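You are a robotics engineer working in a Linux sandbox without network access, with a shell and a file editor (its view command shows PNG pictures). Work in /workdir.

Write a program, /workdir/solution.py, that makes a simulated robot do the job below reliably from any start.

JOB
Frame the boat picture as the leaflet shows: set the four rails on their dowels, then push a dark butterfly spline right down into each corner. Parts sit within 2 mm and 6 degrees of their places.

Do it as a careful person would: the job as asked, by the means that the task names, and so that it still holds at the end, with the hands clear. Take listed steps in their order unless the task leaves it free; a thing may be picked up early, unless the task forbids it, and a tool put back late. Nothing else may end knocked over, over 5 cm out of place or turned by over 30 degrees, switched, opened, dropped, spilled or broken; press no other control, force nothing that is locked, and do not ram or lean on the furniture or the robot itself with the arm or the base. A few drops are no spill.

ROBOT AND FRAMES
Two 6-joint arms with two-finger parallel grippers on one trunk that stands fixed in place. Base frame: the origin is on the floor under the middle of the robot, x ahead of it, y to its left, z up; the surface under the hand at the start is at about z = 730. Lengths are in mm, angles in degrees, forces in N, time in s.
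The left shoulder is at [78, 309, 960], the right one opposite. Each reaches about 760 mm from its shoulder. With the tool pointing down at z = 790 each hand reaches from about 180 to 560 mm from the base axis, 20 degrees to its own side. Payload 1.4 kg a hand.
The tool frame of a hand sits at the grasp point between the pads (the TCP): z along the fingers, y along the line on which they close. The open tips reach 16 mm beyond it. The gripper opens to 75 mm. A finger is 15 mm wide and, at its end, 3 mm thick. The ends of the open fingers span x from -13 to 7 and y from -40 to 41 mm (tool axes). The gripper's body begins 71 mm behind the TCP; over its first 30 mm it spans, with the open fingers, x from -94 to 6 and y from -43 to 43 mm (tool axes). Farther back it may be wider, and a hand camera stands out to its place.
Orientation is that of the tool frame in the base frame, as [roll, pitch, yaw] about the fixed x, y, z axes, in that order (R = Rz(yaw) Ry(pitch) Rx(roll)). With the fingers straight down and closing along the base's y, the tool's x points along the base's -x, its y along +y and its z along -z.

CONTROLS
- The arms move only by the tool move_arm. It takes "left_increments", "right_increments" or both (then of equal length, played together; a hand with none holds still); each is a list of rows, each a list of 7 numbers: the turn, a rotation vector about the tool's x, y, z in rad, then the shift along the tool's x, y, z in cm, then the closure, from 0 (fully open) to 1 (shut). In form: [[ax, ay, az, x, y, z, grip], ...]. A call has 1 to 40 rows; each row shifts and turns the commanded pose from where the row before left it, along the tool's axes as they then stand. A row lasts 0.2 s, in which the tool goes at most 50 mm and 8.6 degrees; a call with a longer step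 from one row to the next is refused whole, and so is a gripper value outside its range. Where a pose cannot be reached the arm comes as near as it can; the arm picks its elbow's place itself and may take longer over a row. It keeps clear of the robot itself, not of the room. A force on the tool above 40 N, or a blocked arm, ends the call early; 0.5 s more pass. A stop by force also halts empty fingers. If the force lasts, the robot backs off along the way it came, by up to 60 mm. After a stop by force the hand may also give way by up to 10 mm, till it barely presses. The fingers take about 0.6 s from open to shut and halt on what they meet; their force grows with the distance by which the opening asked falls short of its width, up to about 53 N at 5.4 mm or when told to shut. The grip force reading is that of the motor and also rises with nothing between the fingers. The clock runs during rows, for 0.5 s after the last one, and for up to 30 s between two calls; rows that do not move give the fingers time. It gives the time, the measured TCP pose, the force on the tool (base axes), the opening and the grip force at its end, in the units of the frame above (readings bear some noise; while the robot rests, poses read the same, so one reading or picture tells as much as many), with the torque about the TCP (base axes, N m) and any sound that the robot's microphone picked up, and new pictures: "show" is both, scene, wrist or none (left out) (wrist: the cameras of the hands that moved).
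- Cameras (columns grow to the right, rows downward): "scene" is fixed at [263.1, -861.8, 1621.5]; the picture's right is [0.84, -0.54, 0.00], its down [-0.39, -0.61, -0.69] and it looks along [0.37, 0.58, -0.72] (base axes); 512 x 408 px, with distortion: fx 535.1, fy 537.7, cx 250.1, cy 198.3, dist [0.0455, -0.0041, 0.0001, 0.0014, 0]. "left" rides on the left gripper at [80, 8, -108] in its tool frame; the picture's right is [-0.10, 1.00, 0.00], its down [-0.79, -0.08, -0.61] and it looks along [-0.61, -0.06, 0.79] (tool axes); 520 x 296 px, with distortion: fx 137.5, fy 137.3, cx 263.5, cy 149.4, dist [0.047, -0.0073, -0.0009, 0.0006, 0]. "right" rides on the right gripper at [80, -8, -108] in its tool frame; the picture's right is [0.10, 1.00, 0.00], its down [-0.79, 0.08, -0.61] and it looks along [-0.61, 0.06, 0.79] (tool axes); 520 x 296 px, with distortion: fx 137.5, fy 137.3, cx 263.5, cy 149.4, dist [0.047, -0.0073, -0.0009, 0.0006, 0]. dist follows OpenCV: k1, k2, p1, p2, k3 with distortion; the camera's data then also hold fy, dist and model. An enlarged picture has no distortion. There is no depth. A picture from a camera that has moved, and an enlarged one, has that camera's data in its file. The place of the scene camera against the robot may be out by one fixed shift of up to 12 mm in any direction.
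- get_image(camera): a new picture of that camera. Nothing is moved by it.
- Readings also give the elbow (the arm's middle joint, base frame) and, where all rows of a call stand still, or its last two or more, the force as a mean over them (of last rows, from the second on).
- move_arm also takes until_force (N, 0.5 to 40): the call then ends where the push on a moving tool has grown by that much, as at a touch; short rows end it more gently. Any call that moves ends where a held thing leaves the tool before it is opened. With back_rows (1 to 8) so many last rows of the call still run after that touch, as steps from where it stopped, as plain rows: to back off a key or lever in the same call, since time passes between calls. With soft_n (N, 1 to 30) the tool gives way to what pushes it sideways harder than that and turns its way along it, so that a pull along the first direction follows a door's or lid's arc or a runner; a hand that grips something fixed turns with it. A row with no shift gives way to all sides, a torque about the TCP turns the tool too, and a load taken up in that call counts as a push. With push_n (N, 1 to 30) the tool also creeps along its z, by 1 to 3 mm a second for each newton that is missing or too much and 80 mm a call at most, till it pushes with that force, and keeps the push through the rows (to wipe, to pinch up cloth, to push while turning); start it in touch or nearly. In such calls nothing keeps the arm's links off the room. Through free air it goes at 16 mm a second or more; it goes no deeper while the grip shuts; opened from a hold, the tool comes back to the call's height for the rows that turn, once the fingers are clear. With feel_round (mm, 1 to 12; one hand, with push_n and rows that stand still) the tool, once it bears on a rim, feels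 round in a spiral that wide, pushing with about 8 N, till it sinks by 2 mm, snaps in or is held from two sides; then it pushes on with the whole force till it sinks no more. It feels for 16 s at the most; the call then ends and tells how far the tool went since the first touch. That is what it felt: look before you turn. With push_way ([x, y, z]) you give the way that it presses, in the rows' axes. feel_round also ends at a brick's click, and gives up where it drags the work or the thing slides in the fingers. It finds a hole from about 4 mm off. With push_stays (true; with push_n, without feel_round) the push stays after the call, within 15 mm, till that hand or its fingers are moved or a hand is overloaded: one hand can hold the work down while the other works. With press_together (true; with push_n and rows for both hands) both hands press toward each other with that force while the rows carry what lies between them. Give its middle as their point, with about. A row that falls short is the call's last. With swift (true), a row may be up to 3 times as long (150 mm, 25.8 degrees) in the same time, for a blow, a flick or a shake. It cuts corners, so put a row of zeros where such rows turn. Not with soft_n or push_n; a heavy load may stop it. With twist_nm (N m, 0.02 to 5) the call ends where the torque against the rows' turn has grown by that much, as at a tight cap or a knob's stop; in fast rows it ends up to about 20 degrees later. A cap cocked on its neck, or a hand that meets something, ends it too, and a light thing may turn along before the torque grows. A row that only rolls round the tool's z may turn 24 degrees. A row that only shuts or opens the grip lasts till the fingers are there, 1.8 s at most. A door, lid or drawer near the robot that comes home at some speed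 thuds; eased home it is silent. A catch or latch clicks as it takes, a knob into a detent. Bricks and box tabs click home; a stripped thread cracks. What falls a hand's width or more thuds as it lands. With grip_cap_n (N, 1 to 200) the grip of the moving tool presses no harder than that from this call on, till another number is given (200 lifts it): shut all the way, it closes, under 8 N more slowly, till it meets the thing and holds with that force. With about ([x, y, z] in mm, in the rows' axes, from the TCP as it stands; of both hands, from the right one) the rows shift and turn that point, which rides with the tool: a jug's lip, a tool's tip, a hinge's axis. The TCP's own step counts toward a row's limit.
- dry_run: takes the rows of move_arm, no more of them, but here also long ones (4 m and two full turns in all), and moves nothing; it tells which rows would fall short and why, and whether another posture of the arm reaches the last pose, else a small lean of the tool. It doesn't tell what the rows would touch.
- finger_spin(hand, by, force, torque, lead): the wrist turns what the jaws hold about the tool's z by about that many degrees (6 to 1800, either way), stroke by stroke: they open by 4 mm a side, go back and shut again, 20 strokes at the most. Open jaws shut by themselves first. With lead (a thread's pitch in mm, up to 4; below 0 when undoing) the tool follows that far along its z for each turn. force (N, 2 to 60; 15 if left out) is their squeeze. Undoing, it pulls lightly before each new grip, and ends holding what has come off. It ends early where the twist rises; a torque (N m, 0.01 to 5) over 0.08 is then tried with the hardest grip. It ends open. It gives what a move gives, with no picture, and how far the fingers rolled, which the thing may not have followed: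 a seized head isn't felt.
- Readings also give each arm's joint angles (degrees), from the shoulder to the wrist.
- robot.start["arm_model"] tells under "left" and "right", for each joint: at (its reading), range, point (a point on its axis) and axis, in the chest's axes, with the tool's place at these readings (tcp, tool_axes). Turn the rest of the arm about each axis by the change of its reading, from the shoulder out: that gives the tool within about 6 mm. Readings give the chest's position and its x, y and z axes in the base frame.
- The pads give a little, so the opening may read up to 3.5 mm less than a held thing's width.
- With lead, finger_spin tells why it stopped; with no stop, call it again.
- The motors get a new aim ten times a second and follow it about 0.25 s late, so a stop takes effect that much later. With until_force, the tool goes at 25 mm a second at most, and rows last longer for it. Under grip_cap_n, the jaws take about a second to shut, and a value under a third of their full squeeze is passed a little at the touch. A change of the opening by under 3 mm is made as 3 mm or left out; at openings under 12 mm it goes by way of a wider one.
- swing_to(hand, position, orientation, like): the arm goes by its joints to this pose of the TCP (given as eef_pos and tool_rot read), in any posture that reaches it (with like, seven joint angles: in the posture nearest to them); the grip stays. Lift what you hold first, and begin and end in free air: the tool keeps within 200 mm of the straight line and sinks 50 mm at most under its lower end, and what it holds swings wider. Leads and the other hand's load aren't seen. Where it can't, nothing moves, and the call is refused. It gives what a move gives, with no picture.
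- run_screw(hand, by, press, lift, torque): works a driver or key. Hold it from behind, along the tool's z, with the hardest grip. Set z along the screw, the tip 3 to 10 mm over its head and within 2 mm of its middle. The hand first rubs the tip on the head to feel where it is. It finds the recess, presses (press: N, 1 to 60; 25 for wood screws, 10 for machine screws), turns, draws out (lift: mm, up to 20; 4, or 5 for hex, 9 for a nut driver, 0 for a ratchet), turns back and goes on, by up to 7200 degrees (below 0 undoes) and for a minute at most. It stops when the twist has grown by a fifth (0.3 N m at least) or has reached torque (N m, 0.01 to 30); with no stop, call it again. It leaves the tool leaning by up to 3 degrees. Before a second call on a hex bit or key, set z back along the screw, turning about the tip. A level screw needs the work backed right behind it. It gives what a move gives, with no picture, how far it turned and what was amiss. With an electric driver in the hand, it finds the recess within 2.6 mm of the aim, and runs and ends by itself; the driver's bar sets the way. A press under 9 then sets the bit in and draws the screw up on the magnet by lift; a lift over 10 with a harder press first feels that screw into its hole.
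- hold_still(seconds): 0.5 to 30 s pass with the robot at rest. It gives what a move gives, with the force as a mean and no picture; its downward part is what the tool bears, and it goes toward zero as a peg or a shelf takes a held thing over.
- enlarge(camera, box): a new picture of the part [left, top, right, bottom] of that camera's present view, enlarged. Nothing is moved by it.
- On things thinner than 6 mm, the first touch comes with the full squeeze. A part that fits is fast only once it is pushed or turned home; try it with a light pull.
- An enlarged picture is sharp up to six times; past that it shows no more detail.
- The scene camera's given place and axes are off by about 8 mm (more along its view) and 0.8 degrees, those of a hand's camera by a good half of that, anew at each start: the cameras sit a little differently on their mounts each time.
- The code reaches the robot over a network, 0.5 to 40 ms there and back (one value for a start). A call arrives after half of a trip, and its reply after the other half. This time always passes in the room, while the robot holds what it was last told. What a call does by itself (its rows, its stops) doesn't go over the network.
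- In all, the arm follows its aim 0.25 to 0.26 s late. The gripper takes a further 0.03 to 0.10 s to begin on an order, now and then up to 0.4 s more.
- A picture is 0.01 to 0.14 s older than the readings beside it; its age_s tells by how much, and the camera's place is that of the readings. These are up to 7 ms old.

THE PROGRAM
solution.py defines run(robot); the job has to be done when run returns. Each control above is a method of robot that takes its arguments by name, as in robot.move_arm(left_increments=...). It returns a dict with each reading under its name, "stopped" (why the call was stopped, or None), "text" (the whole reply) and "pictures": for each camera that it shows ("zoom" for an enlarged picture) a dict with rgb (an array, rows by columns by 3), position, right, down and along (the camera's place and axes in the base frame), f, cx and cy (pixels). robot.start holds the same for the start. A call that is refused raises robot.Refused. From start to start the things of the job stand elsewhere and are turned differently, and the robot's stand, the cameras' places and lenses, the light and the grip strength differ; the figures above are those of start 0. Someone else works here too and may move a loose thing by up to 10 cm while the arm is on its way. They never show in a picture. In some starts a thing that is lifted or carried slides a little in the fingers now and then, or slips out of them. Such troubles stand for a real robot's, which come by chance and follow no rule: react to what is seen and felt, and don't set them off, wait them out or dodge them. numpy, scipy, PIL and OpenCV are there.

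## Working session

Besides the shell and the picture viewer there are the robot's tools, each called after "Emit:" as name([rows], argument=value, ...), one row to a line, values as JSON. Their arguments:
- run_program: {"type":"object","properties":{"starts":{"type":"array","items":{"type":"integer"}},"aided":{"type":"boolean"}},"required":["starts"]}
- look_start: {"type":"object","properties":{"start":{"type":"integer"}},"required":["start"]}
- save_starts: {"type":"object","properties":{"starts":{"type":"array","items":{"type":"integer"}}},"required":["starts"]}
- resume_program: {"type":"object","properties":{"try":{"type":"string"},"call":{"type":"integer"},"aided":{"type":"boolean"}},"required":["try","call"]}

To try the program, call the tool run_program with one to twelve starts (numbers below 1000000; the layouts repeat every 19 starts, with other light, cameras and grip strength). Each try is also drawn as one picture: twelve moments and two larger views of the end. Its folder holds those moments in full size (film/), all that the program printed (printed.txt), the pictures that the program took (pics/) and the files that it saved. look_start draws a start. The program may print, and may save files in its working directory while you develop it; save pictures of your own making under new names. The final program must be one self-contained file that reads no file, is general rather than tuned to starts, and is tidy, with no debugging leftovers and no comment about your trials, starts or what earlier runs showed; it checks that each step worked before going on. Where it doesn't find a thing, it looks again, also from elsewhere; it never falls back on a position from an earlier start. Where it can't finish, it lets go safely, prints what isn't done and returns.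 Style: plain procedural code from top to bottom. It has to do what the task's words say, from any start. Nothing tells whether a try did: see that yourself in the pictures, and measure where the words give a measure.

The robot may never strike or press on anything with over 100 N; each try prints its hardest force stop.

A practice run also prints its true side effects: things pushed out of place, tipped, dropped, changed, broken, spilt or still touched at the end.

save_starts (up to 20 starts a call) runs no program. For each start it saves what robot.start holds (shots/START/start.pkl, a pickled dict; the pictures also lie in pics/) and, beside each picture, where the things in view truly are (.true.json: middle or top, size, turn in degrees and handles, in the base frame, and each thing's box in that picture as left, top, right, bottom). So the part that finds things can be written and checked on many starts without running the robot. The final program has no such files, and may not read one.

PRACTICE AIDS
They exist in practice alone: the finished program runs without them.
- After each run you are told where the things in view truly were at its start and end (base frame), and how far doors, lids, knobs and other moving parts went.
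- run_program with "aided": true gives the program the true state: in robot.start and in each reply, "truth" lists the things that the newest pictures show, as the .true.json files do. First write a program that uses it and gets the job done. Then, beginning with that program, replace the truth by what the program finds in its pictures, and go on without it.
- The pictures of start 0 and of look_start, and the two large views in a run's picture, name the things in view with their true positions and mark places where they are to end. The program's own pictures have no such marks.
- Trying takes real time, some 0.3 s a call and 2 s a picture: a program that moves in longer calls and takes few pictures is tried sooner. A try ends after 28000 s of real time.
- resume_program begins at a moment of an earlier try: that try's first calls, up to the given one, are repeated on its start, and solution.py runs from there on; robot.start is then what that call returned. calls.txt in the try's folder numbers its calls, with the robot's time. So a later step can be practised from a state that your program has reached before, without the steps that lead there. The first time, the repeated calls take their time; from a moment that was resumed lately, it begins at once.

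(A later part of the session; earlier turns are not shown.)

```bash
cd /workdir; cat src/c_cam.py src/d_shapes.py src/e_look.py
```

```text
# ---------------------------------------------------------------- pictures and edge fitting

ANY, DARK, YELLOW = 0, 1, 2      # kinds of edge: any contrast, dark inside, yellow inside

# Corners of a finger in the tool frame, with y counted outward from its pad.
FINGER_OUTLINE = np.array([(-49.1, 1.8, -35), (-10.4, -0.3, 11.8), (3.6, 0.1, 16), (4.5, 2.9, 16),
                           (5.1, 7.6, -12.6), (5.5, 23.9, -52)])
FINGER_HULL = np.vstack([FINGER_OUTLINE, [(5.5, 0, -64), (5.5, 27, -64), (-70, 0, -64), (-10.4, 3, 11.8)]])
PALM_HULL = np.array([(x, y, z) for x in (7, -94) for y in (-52, 52) for z in (-57, -75)], float)


def camera_pose(picture):
    return pose(np.array([picture["right"], picture["down"], picture["along"]]).T, picture["position"])


def finger(points, sign, width):
    return (points + (0, width / 2, 0)) * (1, sign, 1)


def pixels(view, points):
    """Pixels of points that are given in the camera's frame."""
    return points[:, :2] / np.maximum(points[:, 2:], 1) * view.f + view.centre


def project(view, points):
    return pixels(view, apply(inv(view.T), points))


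def cast(view, pixel, z):
    """Where the ray through a pixel meets the level z."""
    ray = view.T[:3, :3] @ np.r_[(pixel - view.centre) / view.f, 1]
    return view.T[:3, 3] + ray * (z - view.T[2, 3]) / min(ray[2], -1e-3)


def fill_hull(mask, points, value=1):
    corners = cv2.convexHull(np.round(np.clip(points, -5000, 5000) * 8).astype(np.int32))
    cv2.fillConvexPoly(mask, corners, value, shift=3)


def snap(hand, points):
    """An enlarged picture from a hand's camera that holds the given points."""
    raw = W.robot.start["pictures"][hand]
    height, width = raw["rgb"].shape[:2]
    seen = apply(inv(tool_pose(hand) @ W.mount[hand]), points)
    slant = seen[:, :2] / np.maximum(seen[:, 2:], 10)
    slant *= 1 + 0.04 * np.minimum((slant ** 2).sum(1, keepdims=True), 2)
    spots = np.clip(slant * raw["f"] + (raw["cx"], raw["cy"]), 0, (width, height))
    size = np.array([width, height]) * np.clip((np.ptp(spots, axis=0) / (width, height)).max(), 1 / 6, 0.8)
    corner = np.clip((spots.min(0) + spots.max(0) - size) / 2, 0, (width, height) - size)
    box = [int(round(v)) for v in (*corner, *(corner + size))]
    picture = call("enlarge", camera=hand, box=box)["pictures"]["zoom"]
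    view = SimpleNamespace(hand=hand, rgb=picture["rgb"], f=picture["f"], width=opening(hand),
                           centre=np.array([picture["cx"], picture["cy"]]) - 0.5,
                           light=(picture["rgb"].astype(np.float32) / 255) ** 2.2,
                           read=read_pose(hand), joints=read_joints(hand), tool=tool_pose(hand))
    view.T = view.tool @ W.mount[hand]
    view.covered = np.zeros(view.rgb.shape[:2], np.uint8)
    for hull in (finger(FINGER_HULL, 1, view.width), finger(FINGER_HULL, -1, view.width), PALM_HULL):
        fill_hull(view.covered, pixels(view, apply(inv(W.mount[hand]), hull)))
    view.covered = cv2.dilate(view.covered, np.ones((7, 7), np.uint8))
    return view


def line(a, b, spacing, kind=ANY, trim=1.0):
    """Edge samples from a to b: rows of point, direction and kind."""
    a, b = np.array(a, float), np.array(b, float)
    length = np.linalg.norm(b - a)
    count = max(1, round((length - 2 * trim) / spacing))
    along = trim + (np.arange(count) + 0.5) / count * (length - 2 * trim)
    way = (b - a) / length
    return np.c_[a + along[:, None] * way, np.tile(way, (count, 1)), np.full(count, kind)]


def ring(polygon, z, spacing, kind=ANY, trim=1.0):
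    return np.vstack([line((*a, z), (*b, z), spacing, kind, trim)
                      for a, b in zip(polygon, np.roll(polygon, -1, 0))])


def arc(centre, radius, z, angles, kind):
    c, s, zero = np.cos(angles), np.sin(angles), 0 * angles
    return np.c_[centre[0] + radius * c, centre[1] + radius * s, zero + z, -s, c, zero, zero + kind]


def rectangle(a, b, centre=(0, 0)):
    return np.array([(-a, -b), (a, -b), (a, b), (-a, b)], float) + centre


def prism_corners(polygon, low, high):
    return np.array([(*corner, z) for z in (low, high) for corner in polygon])


def hidden(points, eye, polygon, low, high):
    """Which points an upright prism hides from the eye."""
    def cross(a, b):
        return a[..., 0] * b[..., 1] - a[..., 1] * b[..., 0]

    ray = eye - points
    rise = np.where(abs(ray[:, 2]) < 1e-6, 1e-6, ray[:, 2])
    ta, tb = (low + 0.05 - points[:, 2]) / rise, (high - 0.05 - points[:, 2]) / rise
    t0 = np.maximum(np.minimum(ta, tb), 0.6 / np.linalg.norm(ray, axis=1))
    t1 = np.minimum(np.maximum(ta, tb), 1)
    u = polygon[None] - (points[:, :2] + t0[:, None] * ray[:, :2])[:, None]
    v = np.roll(u, -1, 1)
    e = ((t1 - t0)[:, None] * ray[:, :2])[:, None]
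    crosses = (cross(e, u) * cross(e, v) < 0) & (cross(u, v) * cross(u - e, v - e) < 0)
    spans = ((u[..., 1] > 0) != (v[..., 1] > 0)) & (cross(u, v) * (v[..., 1] - u[..., 1]) > 0)
    return (t1 > t0) & (crosses.any(1) | (spans.sum(1) % 2 == 1))


def in_sight(samples, eye, blockers):
    """The samples that none of the blockers, each a pose and a prism, hides from the eye."""
    for place, prism in blockers:
        samples = samples[~hidden(apply(inv(place), samples[:, :3]), apply(inv(place), eye), *prism)]
    return samples


def find_edges(view, in_camera, samples, reach):
    """Search across each sample for its edge. Gives the samples in sight and, for each,
    the edge's pixel, the edge's normal and a weight that is zero where none was found."""
    height, width = view.covered.shape
    seen = apply(in_camera, samples[:, :3])
    at = pixels(view, seen)
    whole = np.clip(at, 0, (width - 1, height - 1)).astype(int)
    keep = (seen[:, 2] > 20) & (at > 3).all(1) & (at < (width - 4, height - 4)).all(1)
    keep &= view.covered[whole[:, 1], whole[:, 0]] == 0
    samples, at = samples[keep], at[keep]
    if not len(samples):
        return samples, at, at, np.zeros(0)
    way = pixels(view, apply(in_camera, samples[:, :3] + 0.1 * samples[:, 3:6])) - at
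    way /= np.linalg.norm(way, axis=1, keepdims=True) + 1e-9
    normal = np.c_[-way[:, 1], way[:, 0]]
    across = np.arange(-int(reach) - 3, int(reach) + 3.1, 0.5)
    profile = 0
    for k in (-1, 0, 1):
        grid = ((at + k * way)[:, None] + across[None, :, None] * normal[:, None]).astype(np.float32)
        profile += cv2.remap(view.light, grid, None, cv2.INTER_LINEAR, borderMode=cv2.BORDER_REPLICATE) / 3

    def slope(values):
        d = 2 * gaussian_filter1d(values, 1.4, axis=1, order=1, mode="nearest")
        kind = samples[:, 6:7]
        return np.where(kind == DARK, d.mean(2),
                        np.where(kind == YELLOW, d[..., 2], np.sqrt((d * d).mean(2))))

    sharp, strength = slope(profile), slope(np.sqrt(profile ** (1 / 2.2) * 255 + 4))
    peak = np.zeros(sharp.shape, bool)
    peak[:, 1:-1] = (sharp[:, 1:-1] >= sharp[:, :-2]) & (sharp[:, 1:-1] > sharp[:, 2:])
    merit = np.sqrt(np.maximum(strength, 0)) * np.exp(-(across / reach) ** 2)
    merit *= peak & (abs(across) <= reach) & (strength > 0.08)
    i, j = np.arange(len(samples)), np.clip(merit.argmax(1), 1, len(across) - 2)
    a, b, c = sharp[i, j - 1], sharp[i, j], sharp[i, j + 1]
    shift = across[j] + 0.25 * (a - c) / np.minimum(a - 2 * b + c, -1e-6)
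    weight = np.where(merit.max(1) > 0, np.minimum(strength[i, j] / 0.5, 1), 0)
    return samples, at + normal * shift[:, None], normal, weight


def fit(views, edges, T, reach, spread=(20, 20, 20, 10, 10, 10), blockers=()):
    """Move the pose T until a shape's edges lie on those in the views.

    edges(view, eye, coarse) gives the shape's edges that show from an eye in its own frame;
    reach is how far off T may be, in mm; spread says how far the pose may stray from T
    along and about its own axes; blockers are prisms in front, with their poses.
    """
    expected = T
    prior = np.diag(1 / np.r_[spread[:3], np.radians(spread[3:])] ** 2)
    scales = [view.f / np.linalg.norm(view.T[:3, 3] - T[:3, 3]) for view in views]
    reaches = [reach]
    while reaches[-1] * max(scales) > 2:
        reaches.append(reaches[-1] * 0.7)
    for reach in [reach] + reaches + [0]:
        matches = []
        for view, scale in zip(views, scales):
            eye = apply(inv(T), view.T[:3, 3])
            samples = in_sight(edges(view, eye, reach > 2.5), eye, [(inv(T) @ place, prism) for place, prism in blockers])
            search = max(2.0, reach * scale)
            matches.append((view, search, *find_edges(view, inv(view.T) @ T, samples, search)))
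        for step in range(4):
            normal_matrix, pull = prior.copy(), -prior @ to_vector(inv(expected) @ T)
            hits = total = 0
            for view, search, samples, found, normal, weight in matches:
                in_camera = inv(view.T) @ T
                seen = apply(in_camera, samples[:, :3])
                miss = ((found - pixels(view, seen)) * normal).sum(1)
                gradient = np.c_[normal, -(normal * seen[:, :2]).sum(1) / seen[:, 2]] * view.f / seen[:, 2:]
                gradient = gradient @ in_camera[:3, :3]
                J = np.c_[gradient, np.cross(samples[:, :3], gradient)]
                scatter = max(0.5, search * 0.5 * 0.7 ** step)
                trust = weight / (1 + (miss / scatter) ** 2) ** 2 / max(1, scatter) ** 2
                normal_matrix += J.T @ (J * trust[:, None])
                pull += J.T @ (miss * trust)
                hits += ((abs(miss) < 1) & (weight > 0)).sum()
                total += len(miss)
            T = T @ from_vector(np.linalg.solve(normal_matrix, pull))
    return SimpleNamespace(T=T, score=hits / max(total, 20), hits=hits, certainty=normal_matrix)


def top_down(view, image, z, corner, shape, cell):
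    """An image of the view laid onto the level z: rows go along y, columns along x."""
    lens = np.array([[view.f, 0, view.centre[0]], [0, view.f, view.centre[1]], [0, 0, 1]])
    plane = np.array([[cell, 0, corner[0]], [0, cell, corner[1]], [0, 0, z], [0, 0, 1]])
    in_camera = inv(view.T)[:3] @ plane
    laid = cv2.warpPerspective(image, lens @ in_camera, shape[::-1],
                               flags=cv2.INTER_LINEAR | cv2.WARP_INVERSE_MAP)
    rows, columns = np.ogrid[:shape[0], :shape[1]]
    laid[in_camera[2, 0] * columns + in_camera[2, 1] * rows + in_camera[2, 2] < 20] = 0
    return laid


# ---------------------------------------------------------------- shapes

# The picture's frame lies in the middle of its base's top, with x along the long sides.
BASE, BASE_THICKNESS, BASE_HEIGHT = (110, 91), 11, 13
MAT, MAT_TOP = (82, 63.2), 2.2
KEY_PITCH, KEY_TOP, KEY_BLOCK = 19.24, 12.85, (66.5, 47.5)
DOWEL_RADIUS, DOWEL_TOP = 2.95, 14.5
DOWELS = np.array([(sx * x, sy * y) for x, y in ((52, 77), (96, 33)) for sx in (1, -1) for sy in (1, -1)], float)
BOARD_HALF, BOARD_HEIGHT = 123, 9

MAT_EDGES = ring(rectangle(*MAT), MAT_TOP, 3, YELLOW)
BASE_EDGES = np.vstack([ring(rectangle(*BASE), z, 4) for z in (0, -BASE_THICKNESS)])
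KEY_EDGES = np.vstack([ring(rectangle(6.52, 6.94, (i * KEY_PITCH, j * KEY_PITCH)), KEY_TOP, 4, trim=2)
                       for i in range(-3, 4) for j in range(-2, 3)])


def dowel_edges(centre, eye):
    facing = math.atan2(eye[1] - centre[1], eye[0] - centre[0])
    a, b = (centre + DOWEL_RADIUS * np.array([math.cos(t), math.sin(t)])
            for t in (facing + math.pi / 2, facing - math.pi / 2))
    fan, top = np.linspace(-0.8, 0.8, 5), DOWEL_TOP - 1.9
    return np.vstack([line((*a, 0), (*a, top), 2, DARK), line((*b, top), (*b, 0), 2, DARK),
                      arc(centre, DOWEL_RADIUS, 0, facing + fan, DARK)])


def picture_edges(view, eye, coarse):
    """The edges of the picture and of the tops of the rails that sit on it."""
    samples = [MAT_EDGES] if coarse else [MAT_EDGES, BASE_EDGES, KEY_EDGES, *(dowel_edges(c, eye) for c in DOWELS)]
    samples, tops = np.vstack(samples), []
    for kind, index in W.seated:
        if kind in RAILS:
            slot, top = SLOTS[kind][index], all_edges(kind)
            top = top[(top[:, 2] == 7) & ((abs(top[:, 1]) < 13.9) | (np.arange(len(top)) % 2 == 0))]
            tops.append(np.c_[apply(slot, top[:, :3]), top[:, 3:6] @ slot[:3, :3].T, top[:, 6]])
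            outward = apply(inv(slot), samples[:, :3])[:, 1]
            samples[outward > -14.5, 6] = ANY
            samples = samples[outward < 13]
    solids = [(pose(), (rectangle(*BASE), -BASE_THICKNESS, 0)), (pose(), (rectangle(64, 45), 0, KEY_TOP - 0.5))]
    solids += blocking((kind, SLOTS[kind][index]) for kind, index in W.seated)
    return in_sight(np.vstack([samples, *tops]), eye, solids)


def finger_edges(view, eye, coarse):
    samples = []
    for sign in (1, -1):
        corners = finger(FINGER_OUTLINE, sign, view.width)
        for a, b, count in zip(corners, corners[1:], (20, 6, 6, 14, 20)):
            length = np.linalg.norm(a - b)
            samples.append(line(*((a, b) if sign < 0 else (b, a)), 0.8 * length / count, DARK, 0.1 * length))
    return np.vstack(samples)


def rail_outline(length):
    """A rail from above: mitred ends with a dovetail notch each, the long outer side at +y."""
    end = np.array([(-28.44, -14), (-20.08, -5.62), (-30.05, 0.12), (-20.18, 10), (-14.45, 0.02), (-0.5, 14)])
    end += (length / 2, 0)
    return np.vstack([end, end[::-1] * (-1, 1)])


def bow_tie(length, end, waist):
    return np.array([(length, -end), (length, end), (0, waist), (-length, end), (-length, -end), (0, -waist)], float)


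RAILS, KINDS = ("long", "short"), ("long", "short", "spline")
NAMES = {"long": "long rail(s)", "short": "short rail(s)", "spline": "spline(s)"}
HALF_SIZE = {"long": np.array([109.5, 14, 7]), "short": np.array([90.5, 14, 7]), "spline": np.array([11, 6.5, 12])}
HOLE_AT = {"long": 52, "short": 33}
SPLINE_BODY, SPLINE_FACE = bow_tie(11, 6.5, 3.5), bow_tie(9.8, 4.94, 2.27)
SPLINE_CORNERS = np.vstack([prism_corners(SPLINE_BODY, -10, 10), prism_corners(SPLINE_FACE, -12, 12)])
PRISMS = {"long": [(rail_outline(220), -7, 7)], "short": [(rail_outline(182), -7, 7)],
          "spline": [(SPLINE_BODY * 0.995, -10, 10), (SPLINE_FACE, -12, 12)]}

# Where the parts belong, in the picture's frame.
SLOTS = {"long": [pose(rz(a), rz(a) @ (0, 77, 7)) for a in (0, 180)],
         "short": [pose(rz(a), rz(a) @ (0, 96, 7)) for a in (90, 270)],
         "spline": [pose(rz(-45 * sx * sy), (93 * sx, 74 * sy, 12)) for sx in (1, -1) for sy in (1, -1)]}


@functools.cache
def all_edges(kind):
    if kind == "spline":
        rings = [ring(polygon, sign * z, 0.9, trim=0.7)
                 for polygon, z in ((SPLINE_BODY, 10), (SPLINE_FACE, 12)) for sign in (1, -1)]
        return np.vstack(rings + [line((*corner, -10), (*corner, 10), 0.9, trim=0.5) for corner in SPLINE_BODY])
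    outline = PRISMS[kind][0][0]
    holes = [arc((sign * HOLE_AT[kind], 0), 3.4, 7, np.arange(20) * math.pi / 10, DARK) for sign in (1, -1)]
    return np.vstack([ring(outline, 7, 2), ring(outline, -7, 3), *holes]
                     + [line((*corner, -7), (*corner, 7), 3) for corner in outline])


def blocking(parts):
    return [(T, prism) for kind, T in parts for prism in PRISMS[kind]]


def edges_of(kind):
    return lambda view, eye, coarse: in_sight(all_edges(kind), eye, blocking([(kind, pose())]))


EDGES = {kind: edges_of(kind) for kind in PRISMS}


def box_corners(kind, T, margin=0):
    x, y, z = HALF_SIZE[kind] + margin
    return apply(T, prism_corners(rectangle(x, y), -z, z))


# ---------------------------------------------------------------- looking and calibrating

TABLE = 730.0            # the arms are calibrated against the table's top, which is given this height
STAND_FRONT = 175        # the hands stay ahead of the robot's own stand
FAR_LIMIT = 610          # and, when only looking, short of what stands at the back of the table
TRAVEL_HEIGHT = TABLE + 80
MAP_CORNER, MAP_CELL, MAP_SHAPE = np.array([120.0, -760]), 2.0, (760, 390)


def other(hand):
    return HANDS[hand == HANDS[0]]


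def nearer_hand(point):
    return "left" if point[1] > 0 else "right"


def rest_pose(hand):
    return pose(pointing_down(180 + 25 * SIDE[hand]), (300, 470 * SIDE[hand], TABLE + 200))


def glide(hand, goal, speed):
    """Go to a pose by way of a height that clears everything on the table; a load is kept level."""
    start, goals = aimed_pose(hand), []
    if np.linalg.norm((goal - start)[:2, 3]) > 12 or apart(start, goal)[1] > 8:
        first, last = (raised(T, max(TRAVEL_HEIGHT - T[2, 3], 0)) for T in (start, goal))
        goals = [first, last]
        if W.held and W.held.kind in RAILS:
            swing = (motor_angles(hand, last) - motor_angles(hand, first)) @ (1, 0, 0, 0, 0, -1)
            swing += (bearing(last[:, 1]) - bearing(first[:, 1]) - swing + 180) % 360 - 180
            count = int(abs(swing) / 30) + 1
            goals[1:1] = [pose(rz(s * swing) @ first[:3, :3], ((1 - s) * first + s * last)[:3, 3])
                          for s in np.arange(1, count) / count]
    return move(hand, *goals, goal, speed=speed, rest=2)


def stow(hand):
    if apart(aimed_pose(hand), rest_pose(hand))[0] > 30:
        glide(hand, rest_pose(hand), 40)


def travel(hand, goal):
    stow(other(hand))
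    return glide(hand, goal, 25 if W.held else 35)


def viewpoints(hand, point, distance, slant=0):
    """Reachable tool poses that show a point above the fingertips, first those whose line of sight has the slant."""
    outward = bearing(point - arm_base(hand))
    found = []
    for turn, pitch, roll in itertools.product(range(-90, 91, 30), range(-30, 41, 10), range(-30, 31, 10)):
        R = pointing_down(outward + 180 + turn, pitch, roll)
        ray = R @ unit((-0.33, 0, 1))
        T = pose(R, point - distance * ray - R @ W.mount[hand][:3, 3])
        if (T[2, 3] > TABLE + 70 and STAND_FRONT + 80 < T[0, 3] < FAR_LIMIT
                and T[1, 3] * SIDE[hand] > -170 and slack(hand, T) > 2):
            found.append((abs(tilt(ray) - slant) + 0.08 * abs(turn) + 0.25 * abs(roll) + 0.1 * abs(pitch), T))
    return [T for _, T in sorted(found, key=lambda entry: entry[0])]


def look_at(hand, point, distance, choice=0, slant=0):
    """Bring the camera over a point, from farther off if need be. A later choice gives another angle."""
    for further in (0, 40, 90, 160, 250):
        options = viewpoints(hand, point, distance + further, slant)
        if options:
            goal = options[11 * choice % min(len(options), 50)]
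            return travel(hand, goal) or travel(hand, goal)
    return False


def square(point, radius):
    return np.array(point, float) + prism_corners(rectangle(radius, radius), 0, 0)


def tints(view):
    """How much redder than green, and greener than blue, each pixel is; shadows change neither."""
    rgb = cv2.GaussianBlur(view.rgb.astype(np.float32), (0, 0), 0.8) + 4
    return np.log(rgb[..., :2] / rgb[..., 1:]), rgb[..., 0]


def colours(view):
    """Masks of the colours that matter, judged against the table's wood."""
    tint, red = tints(view)
    warm, rich = np.moveaxis(tint - W.wood[view.hand], 2, 0)
    rust, free = warm - 0.6 * rich, view.covered == 0
    return SimpleNamespace(yellow=free & (rich > 0.55) & (warm < 0.2) & (red > 70),
                           green=free & (warm < -0.13) & (rust < -0.06) & (rich > -0.32) & (red < 200),
                           brown=free & (rust > 0.075) & (warm > 0.02),
                           wood=free & (red > 70) & (rich > -0.11) & (rich < 0.5)
                           & (((warm > -0.08) & (rust < 0.075)) | (red > 240)))


def on_map(view, mask, z):
    return top_down(view, mask.astype(np.float32), z, MAP_CORNER, MAP_SHAPE, MAP_CELL)


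def best_match(layer, stencil, radius, yaws, z):
    """The best match of a turned stencil to a layer of the map, and its pose."""
    around = np.dstack(np.meshgrid(*[np.arange(-radius, radius + 1, MAP_CELL)] * 2))
    best = (-1, None)
    for yaw in yaws:
        kernel = stencil(abs(around @ rz(yaw)[:2, :2])).astype(np.float32)
        _, match, _, at = cv2.minMaxLoc(cv2.filter2D(layer, -1, kernel, borderType=cv2.BORDER_CONSTANT))
        if match > best[0]:
            best = (match, pose(rz(yaw), (*(MAP_CORNER + np.array(at) * MAP_CELL), z)))
    return best


def spot_picture(view):
    """The picture's rough pose, from the ring of yellow mat round the keys."""
    def stencil(local):
        return (2.0 * (local < np.add(MAT, 1)).all(2) - (local < np.add(BASE, -8)).all(2)
                - 1.5 * (local < np.add(KEY_BLOCK, -4)).all(2))

    z = TABLE + BASE_HEIGHT
    match, T = best_match(on_map(view, colours(view).yellow, z + MAT_TOP), stencil, 130, range(0, 180, 4), z)
    if match < 250:
        return None
    return T @ pose(rz(180)) if W.picture is not None and T[:3, 0] @ W.picture[:3, 0] < 0 else T


def fit_picture(views, T, reach, lean=0.3):
    """The picture's fit from a pose, behind the part in the hand; None if it is poor."""
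    held = [(W.held.kind, views[0].tool @ W.held.in_hand)] if W.held else []
    result = fit(views, picture_edges, T, reach, (30, 30, 30, lean, lean, 15), blocking(held))
    note("    picture", result.score, result.hits, to_vector(inv(T) @ result.T) * DEG)  #dev
    return result if result.score > 0.7 and result.hits > 70 else None


def first_good(results, enough=0.85):
    """The first fit that is good enough, or else the best one."""
    best = None
    for result in filter(None, results):
        if best is None or result.score > best.score:
            best = result
        if best.score > enough:
            break
    return best


def locate_picture(view, lean, anywhere):
    """The picture's fit in a view: near its last place or else, if asked for, wherever its mat shows."""
    best = W.picture is not None and fit_picture([view], W.picture, 10, lean)
    if anywhere and not (best and best.score > 0.85):
        guess = spot_picture(view)
        best = first_good([best, guess is not None and fit_picture([view], guess, 12, lean)])
    return best if best and best.score > 0.76 and best.hits > 190 else None


def follow_picture(view, anywhere=True):
    """Update the picture's pose from a view. False if it doesn't show there."""
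    result = locate_picture(view, 0.3, anywhere)
    if result is not None:
        W.picture = pose(rz(bearing(result.T[:, 0])), result.T[:3, 3])
    return result is not None


def see_picture(hand):
    """Measure the picture from where the hand is. False if it has been moved."""
    corners = apply(W.picture, prism_corners(rectangle(*np.add(BASE, 8)), 0, KEY_TOP))
    return follow_picture(snap(hand, corners), anywhere=False)


def calibrate_camera(hand):
    """Find how the camera sits on the hand from where it sees the fingers."""
    for attempt in range(3):
        travel(hand, pose(pointing_down(180, -25), (300 + 20 * attempt, (330 - 70 * attempt) * SIDE[hand], TABLE + 110)))
        views = []
        for width in (20, 48, FULL_OPENING):
            set_opening(hand, width)
            for depth in (-45, 0):
                corners = [(x, sign * (width / 2 + 12), z) for x, z in ((9, 22), (0, depth - 10)) for sign in (1, -1)]
                views.append(snap(hand, apply(tool_pose(hand), corners)))
        tint, red = (np.concatenate(layers) for layers in zip(*map(tints, views)))
        W.wood[hand] = np.median(tint[(red > 110) & (red < 245) & (tint.sum(2) > 0.2)], 0)
        for view in views:
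            view.T, view.covered = W.mount[hand], 0 * view.covered
        result = fit(views, finger_edges, pose(), 12, (6, 6, 6, 0.6, 0.6, 0.6))
        note("fingers", hand, result.score)  #dev
        if result.score > 0.6:
            W.mount[hand] = inv(result.T) @ W.mount[hand]
            return True
    return False


def solve_errors():
    """Fit both arms' errors to the sightings of the picture, which stood still at each of its places.
    Gives how badly the sightings agree."""
    places = sorted({sighting.place for sighting in W.sightings})
    last = [[s.T for s in W.sightings if s.place == place][-1] for place in places]
    x = np.r_[np.zeros(22), np.ravel([(*T[:2, 3], bearing(T[:, 0])) for T in last])]
    prior = np.r_[np.tile(1 / np.array([0.6, 0.8, 0.8, 2.5, 2.5, 3, 6, 6, 3, 0.5, 0.5]) ** 2, 2),
                  np.full(3 * len(places), 1e-9)]

    def miss(own, s):
        camera = corrected(s.view.hand, s.view.read, s.view.joints, own[:11]) @ W.mount[s.view.hand]
        picture = pose(rz(own[13]), (own[11], own[12], TABLE + BASE_HEIGHT))
        return to_vector(inv(s.T) @ s.view.T @ inv(camera) @ picture)

    for tolerance in (1e6, 1e4, 300, 40, 40):
        normal_matrix, pull, misfit = np.diag(prior), -prior * x, prior @ x ** 2
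        for s in W.sightings:
            own = np.r_[11 * HANDS.index(s.view.hand) + np.arange(11), 22 + 3 * places.index(s.place) + np.arange(3)]
            e = miss(x[own], s)
            J = np.array([miss(x[own] + 1e-3 * step, s) - e for step in np.eye(14)]).T / 1e-3
            play_in_joints = J[:, :6] * (0.2, 0.1, 0.1, 0.1, 0.15, 0.15)
            weight = np.linalg.inv(np.linalg.inv(s.certainty) + play_in_joints @ play_in_joints.T
                                   + np.diag([0.4] * 3 + [0.0015] * 3) ** 2)
            misfit += e @ weight @ e
            weight /= 1 + e @ weight @ e / tolerance
            normal_matrix[np.ix_(own, own)] += J.T @ weight @ J
            pull[own] -= J.T @ weight @ e
        x = x + np.linalg.solve(normal_matrix, pull)
    set_errors("left", x[:11])
    set_errors("right", x[11:22])
    W.picture = pose(rz(x[-1]), (x[-3], x[-2], TABLE + BASE_HEIGHT))
    return misfit


def sight_picture(view):
    """Find the picture in a view and improve the calibration by it. A sighting that disagrees
    with the earlier ones means that the picture has been moved."""
    result = locate_picture(view, 8, True)
    if result is None:
        return False
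    W.sightings.append(SimpleNamespace(view=view, T=result.T, certainty=result.certainty, place=W.place))
    misfit = solve_errors()
    note("  sighting", view.hand, misfit - W.misfit, W.picture[:2, 3], bearing(W.picture[:, 0]))  #dev
    if misfit > W.misfit + 45:
        W.sightings[-1].place = W.place = W.place + 1
        misfit = solve_errors()
    W.misfit = misfit
    return True


def find_picture(hand, take=follow_picture):
    """Look for the picture where it was, then all over the middle of the table."""
    points = [] if W.picture is None else [(W.picture[:3, 3], 260, 150), (W.picture[:3, 3], 360, 260)]
    points += [(np.array([x, y * SIDE[hand], TABLE]), 380, 260)
               for x, y in ((580, 40), (430, 0), (700, 0), (560, 220), (560, -120))]
    return any(look_at(hand, point, distance) and take(snap(hand, square(point, radius)))
               for point, distance, radius in points)


def calibrate_arm(hand, count):
    """Look at the picture with the wrist in postures as different as it can take."""
    options = [T for distance in (230, 280, 350) for T in viewpoints(hand, W.picture[:3, 3], distance)[:70]]
    if not options:
        return
    postures = np.array([joints_for(hand, T) for T in options]) * (1, 1, 1, 1, 1, 0.7)
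    chosen = [0]
    while len(chosen) < count:
        chosen.append(np.linalg.norm(postures[:, None] - postures[chosen], axis=2).min(1).argmax())
    for index in sorted(chosen, key=lambda index: postures[index, 5]):
        travel(hand, options[index])
        if not sight_picture(snap(hand, square(W.picture[:3, 3], 150))):
            sight_picture(snap(hand, square(W.picture[:3, 3], 260)))
```

```bash
cd /workdir; cat src/f_find.py
```

```text
# ---------------------------------------------------------------- finding the parts

WOOD, GREEN = -1, 1      # what the map of surfaces holds
COMPASS = np.array([(math.cos(a), math.sin(a)) for a in np.arange(32) * math.pi / 16])
UPRIGHT = np.array([rz(yaw) for yaw in range(0, 180, 2)])
ANY_WAY_UP = np.array([rz(yaw) @ ry(pitch) @ rx(roll) for pitch in range(-90, 1, 6) for roll in range(-90, 90, 6)
                       for yaw in np.arange(0, 360, 6 / max(math.cos(math.radians(pitch)), 0.05))])


def holes_in(view, z, point, radius):
    """Dark round spots with wood all round them, as points on the level z."""
    corner, shape = np.array(point[:2]) - radius, (2 * radius, 2 * radius)
    grey = np.log(view.rgb.astype(np.float32).mean(2) + 10) * (view.covered == 0)
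    grey = cv2.GaussianBlur(top_down(view, grey, z, corner, shape, 1), (0, 0), 1.2)
    wood = top_down(view, colours(view).wood.astype(np.float32), z, corner, shape, 1)
    ways = np.round(7.5 * COMPASS[::4]).astype(int)
    depth = np.min([np.roll(grey, way, (0, 1)) for way in ways], 0) - grey
    depth *= (np.mean([np.roll(wood, way, (0, 1)) for way in ways], 0) > 0.7) & (grey > 1)
    spots = []
    for row, column in np.argwhere((depth > 0.22) & (depth == cv2.dilate(depth, np.ones((11, 11))))):
        patch = grey[max(row - 5, 0):row + 6, max(column - 5, 0):column + 6]
        if patch.shape == (11, 11):
            weight = np.maximum(grey[row, column] + 0.6 * depth[row, column] - patch, 0)
            centre = np.array([weight.sum(0), weight.sum(1)]) @ np.arange(-5, 6) / weight.sum()
            spots.append(np.r_[corner + (column, row) + centre, z])
    return spots


def rails_in(view, point, radius, on_picture):
    """Fits of the rails whose two holes show in a view, the best first."""
    found, eye = [], view.T[:3, 3]
    dowels = apply(W.picture, np.c_[DOWELS, np.full(8, 10)])
    for a, b in itertools.combinations(holes_in(view, TABLE + 20, point, radius), 2):
        at_dowels = all(np.linalg.norm(dowels - hole, axis=1).min() < 15 for hole in (a, b))
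        if at_dowels and not on_picture:
            continue
        for kind in RAILS:
            ratio = 2 * HOLE_AT[kind] / np.linalg.norm(a - b)
            middle = eye + ((a + b) / 2 - eye) * ratio - (0, 0, 7)
            if not TABLE - 12 < middle[2] < TABLE + 50:
                continue
            best = max((fit([view], EDGES[kind], pose(rz(bearing(a - b) + turn), middle), 4.5)
                        for turn in (0, 180)), key=lambda result: result.score)
            if 0.45 < best.score < 0.85:
                best = max([best] + [fit([view], EDGES[kind], best.T @ pose(rx(roll)), 4.5) for roll in (-14, 0, 14)],
                           key=lambda result: result.score)
            holes = project(view, apply(best.T, [(sign * HOLE_AT[kind], 0, 7) for sign in (1, -1)]))
            off = np.linalg.norm(holes[:, None] - project(view, np.array([a, b])), axis=2).min(1).max()
            if (best.score > 0.7 + 0.15 * at_dowels and best.hits > 150 and rests(kind, best.T)
                    and off < 2.5 * view.f / np.linalg.norm(middle - eye)):
                found.append(SimpleNamespace(kind=kind, T=best.T, score=best.score, tries=0))
    return sorted(found, key=lambda part: -part.score)


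def rests(kind, T):
    """Whether a part could be lying at a pose, on the table or on something flat."""
    return (TABLE - 9 < box_corners(kind, T)[:, 2].min() < TABLE + 36 and (kind == "spline" or tilt(T[:3, 2]) < 35)
            and distances(T[:3, 3], raised(W.picture, -20), (*np.add(BASE, 3), 23)) > 0)


def brown_blobs(view, z):
    """Patches with the colour and size of a spline: their places on the level z and their outlines."""
    scale = view.f / np.linalg.norm(cast(view, np.array(view.covered.shape[::-1]) / 2, z) - view.T[:3, 3])
    disc = cv2.getStructuringElement(cv2.MORPH_ELLIPSE, (2 * int(scale) + 1,) * 2)
    mask = cv2.morphologyEx(colours(view).brown.astype(np.uint8), cv2.MORPH_CLOSE, disc)
    blobs = []
    for outline in cv2.findContours(cv2.morphologyEx(mask, cv2.MORPH_OPEN, disc),
                                    cv2.RETR_EXTERNAL, cv2.CHAIN_APPROX_NONE)[0]:
        outline = outline[:, 0]
        point = cast(view, outline.mean(0), z)
        ray = apply(inv(view.T), point)
        area = (cv2.contourArea(outline) + len(outline) / 2) * (ray[2] / view.f) ** 2 * unit(ray)[2]
        if 140 < area < 1000 and tilt(point - view.T[:3, 3]) < 60:
            blobs.append(SimpleNamespace(point=point, outline=outline))
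    return blobs


def outline_poses(view, blob, near, turns, count):
    """The poses, among the given turns, at which a spline's outline best matches a blob's."""
    eye = view.T[:3, 3]
    ray = cast(view, blob.outline.mean(0), eye[2] - 100) - eye
    centre = eye + unit(ray) * np.linalg.norm(near - eye)
    across = unit(np.cross(ray, view.T[:3, 0]))
    ways = COMPASS @ np.array([across, np.cross(unit(ray), across)])
    rays = np.c_[(blob.outline - view.centre) / view.f, np.ones(len(blob.outline))] @ view.T[:3, :3].T
    distance = np.linalg.norm(centre - eye)
    extent = (rays / (rays @ unit(ray))[:, None] @ ways.T).max(0) * distance + 0.3 * distance / view.f
    corners = (SPLINE_CORNERS @ turns.transpose(0, 2, 1)).astype(np.float32)
    corners /= 1 + (corners @ unit(ray).astype(np.float32))[..., None] / distance
    model = (corners @ ways.T.astype(np.float32)).max(1)
    centring = np.eye(len(ways)) - ways @ ways.T * 2 / len(ways)
    zoom = ((model @ centring) @ extent + 1000) / (((model @ centring) ** 2).sum(1) + 1000)
    misfit = abs((extent - zoom[:, None] * model) @ centring).mean(1) + 4 * abs(zoom - 1)
    poses = []
    for index in np.argsort(misfit)[:300]:
        if all(abs((T[:3, :3] * turns[index]).sum(0)).min() < 0.97 for T in poses):
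            aside = (extent - zoom[index] * model[index]) @ ways * 2 / len(ways)
            poses.append(pose(turns[index], eye + (centre + aside - eye) / zoom[index]))
            if len(poses) == count:
                break
    return poses


def spline_fits(view, near, turns, count, blockers=()):
    """Fits of a spline to the brown patch nearest to a point."""
    blob = min(brown_blobs(view, near[2]), key=lambda blob: np.linalg.norm(blob.point - near), default=None)
    if blob is None or np.linalg.norm(blob.point - near) > 22:
        return []
    return [fit([view], EDGES["spline"], T, 0.9, (5, 5, 5, 4, 4, 4), blockers)
            for T in outline_poses(view, blob, near, turns, count)]


def straightened(kind, T):
    """A loose part's pose without the small tilts that come from the fit alone."""
    if kind in RAILS:
        level = unit(np.cross((0, 0, 1), T[:3, 0]))
        if abs(T[2, 1]) > 0.13:
            return T
        return pose(np.array([T[:3, 0], level, np.cross(T[:3, 0], level)]).T, T[:3, 3])
    up = T[:3, abs(T[2, :3]).argmax()]
    if tilt(up) > 8:
        return T
    return pose(from_vector([0, 0, 0, *np.cross(up * np.sign(up[2]), (0, 0, 1))])[:3, :3] @ T[:3, :3], T[:3, 3])


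def seated_parts():
    return [(kind, W.picture @ SLOTS[kind][index]) for kind, index in W.seated]


def overlap(part, kind, T):
    """Whether a part that was found is the one at a pose."""
    centre = abs(apply(inv(T), part.T[:3, 3]))
    if kind == "spline" or part.kind == "spline":
        return kind == part.kind and np.linalg.norm(flat((part.T - T)[:3, 3])) < 14
    return centre[0] < 110 and centre[1] < 14 and abs(T[:3, 0] @ part.T[:3, 0]) > 0.9


def take_stock(view, point, radius, on_picture=False):
    """Enter what a wide view shows: bare wood, boards, loose rails and, with a score of 0, patches that
    may be splines. From afar, red keys look like splines and dowels like holes, so these count only if asked for."""
    if W.held:
        fill_hull(view.covered, project(view, box_corners(W.held.kind, view.tool @ W.held.in_hand, 4)))
    masks, eye = colours(view), view.T[:3, 3]
    rows, columns = np.ogrid[:MAP_SHAPE[0], :MAP_SHAPE[1]]
    steep = np.hypot(MAP_CORNER[0] + MAP_CELL * columns - eye[0],
                     MAP_CORNER[1] + MAP_CELL * rows - eye[1]) < 1.3 * (eye[2] - TABLE)
    W.surface[steep & (on_map(view, masks.wood, TABLE) > 0.6)] = WOOD
    W.surface[steep & (on_map(view, masks.green, TABLE + BOARD_HEIGHT) > 0.6)] = GREEN
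    found = rails_in(view, point, radius, on_picture)
    for blob in brown_blobs(view, TABLE + 17):
        local = abs(apply(inv(W.picture), cast(view, blob.outline.mean(0), TABLE + BASE_HEIGHT + KEY_TOP)))
        if (blob.point[0] > STAND_FRONT + 30 and beyond_base(nearer_hand(blob.point), blob.point) < 610
                and (on_picture or (local[:2] > np.add(KEY_BLOCK, 4)).any()) and abs(blob.point[1]) < 560
                and all(np.linalg.norm(blob.point - mistake) > 15 for mistake in W.mistakes)):
            found.append(SimpleNamespace(kind="spline", T=pose(None, blob.point), score=0, tries=0))
    for part in found:
        same = [known for known in W.parts if overlap(part, known.kind, known.T)]
        if (not any(overlap(part, *seated) for seated in seated_parts())
                and all(part.score > known.score for known in same)):
            W.parts = [known for known in W.parts if not overlap(part, known.kind, known.T)] + [part]


def beyond_base(hand, point):
    return np.linalg.norm(flat(point - arm_base(hand)))


def find_boards():
    """The two green boards, from the map of surfaces."""
    def stencil(local):
        return 2.0 * (local < BOARD_HALF).all(2) - (local < BOARD_HALF + 16).all(2)

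    left = (MAP_CORNER[1] + MAP_CELL * np.arange(MAP_SHAPE[0]))[:, None] > 0
    matches = [best_match(W.surface * half, stencil, 200, range(0, 90, 3), TABLE + BOARD_HEIGHT / 2)
               for half in (left, ~left)]
    W.boards = [T for match, T in matches if match > 3000]


def look_around(hand, point, choice=0, on_picture=False):
    point = np.array([point[0], point[1], TABLE])
    if look_at(hand, point, 340, choice):
        take_stock(snap(hand, square(point, 190)), point, 260, on_picture)


def loose(kind):
    return [part for part in W.parts if part.kind == kind and part.score]


def open_slots(kind):
    return [index for index in range(len(SLOTS[kind])) if (kind, index) not in W.seated]


def lacking():
    return [kind for kind in KINDS if len(loose(kind)) < len(open_slots(kind))]


def close_views(hand, kind, T, margin=12):
    """Sharp pictures of a spline, or of each half of a rail."""
    if kind == "spline":
        return [snap(hand, box_corners(kind, T, margin))]
    half = HALF_SIZE[kind][0] / 2
    return [snap(hand, apply(T, prism_corners(rectangle(half - 12, 14 + margin, (sign * half, 0)), -7, 7)))
            for sign in (1, -1)]


def part_fits(views, part, anew):
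    """Fits of a loose part, first from its last pose, then from poses near that or from its outline."""
    others = blocking([(known.kind, known.T) for known in W.parts if known is not part and known.score]
                      + seated_parts())
    if part.kind in RAILS:
        for along, across in itertools.product((0, 4, -4), (0, 3, -3, 6, -6)):
            yield fit(views, EDGES[part.kind], part.T @ pose(None, (along, across, 0)), 3.5, blockers=others)
        return
    for reach in (1.2, 3) if part.score else ():
        yield fit(views, EDGES[part.kind], part.T, reach, blockers=others)
    for turns in [(UPRIGHT, 2), (ANY_WAY_UP, 8)] if anew else [(part.T[None, :3, :3], 1)]:
        yield from spline_fits(views[0], part.T[:3, 3], *turns, others)


def refit(hand, part, anew=False):
    """Measure a loose part from where the hand is."""
    results = part_fits(close_views(hand, part.kind, part.T), part, anew)
    best = first_good((result for result in results if rests(part.kind, result.T)), 0.9)
    note("  refit", part.kind, best and (best.score, best.hits, best.T[:3, 3], to_vector(inv(part.T) @ best.T) * DEG))  #dev
    if best is None or best.score < 0.72 or best.hits < 70:
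        return False
    part.T, part.score = straightened(part.kind, best.T), best.score
    return True


def forget(part):
    W.parts = [known for known in W.parts if known is not part]


def examine(part):
    """Take a close look at a part. If it isn't there, look round for it."""
    point = part.T[:3, 3]
    hand = nearer_hand(point)
    for choice in (0, 1):
        if look_at(hand, point, 230 if part.kind in RAILS else 190, choice) and refit(hand, part, anew=True):
            return True
    forget(part)
    W.mistakes.append(point)
    look_around(hand, point)
    find_boards()
    return False


def examine_patches():
    """Look closely at the brown patches until all splines are accounted for."""
    for _ in range(10):
        patches = [part for part in W.parts if not part.score]
        if not patches or "spline" not in lacking():
            return
        examine(min(patches, key=lambda part: (on_the_picture(part), -part.T[1, 3])))


def on_the_picture(part):
    return distances(part.T[:3, 3], W.picture, BASE) < 10


def search_near(point, choice=0):
    """Look for parts that are lacking round a point."""
    if lacking():
        look_around(nearer_hand(point), point, choice, on_picture=True)
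        examine_patches()


def survey():
    """Look over the whole table; each survey does so from other angles."""
    choice, W.surveys = W.surveys, W.surveys + 1
    W.mistakes = W.mistakes if choice % 3 else []
    for hand in sorted(HANDS, key=lambda hand: apart(aimed_pose(hand), rest_pose(hand))[0], reverse=True):
        for x, y in ((330, 110), (480, 140), (640, 170), (650, 300), (640, 430), (480, 400), (330, 380)):
            look_around(hand, (x, y * SIDE[hand]), choice)
    find_boards()
    examine_patches()
    for board in W.boards:
        if lacking():
            look_around(nearer_hand(board[:3, 3]), board[:2, 3] + (60, 0), choice)
            examine_patches()
    if choice:
        search_near(W.picture[:3, 3], choice - 1)
    note("survey", [(p.kind, *p.T[:3, 3].round(), round(p.score, 2)) for p in W.parts], [b[:2, 3] for b in W.boards])  #dev
```

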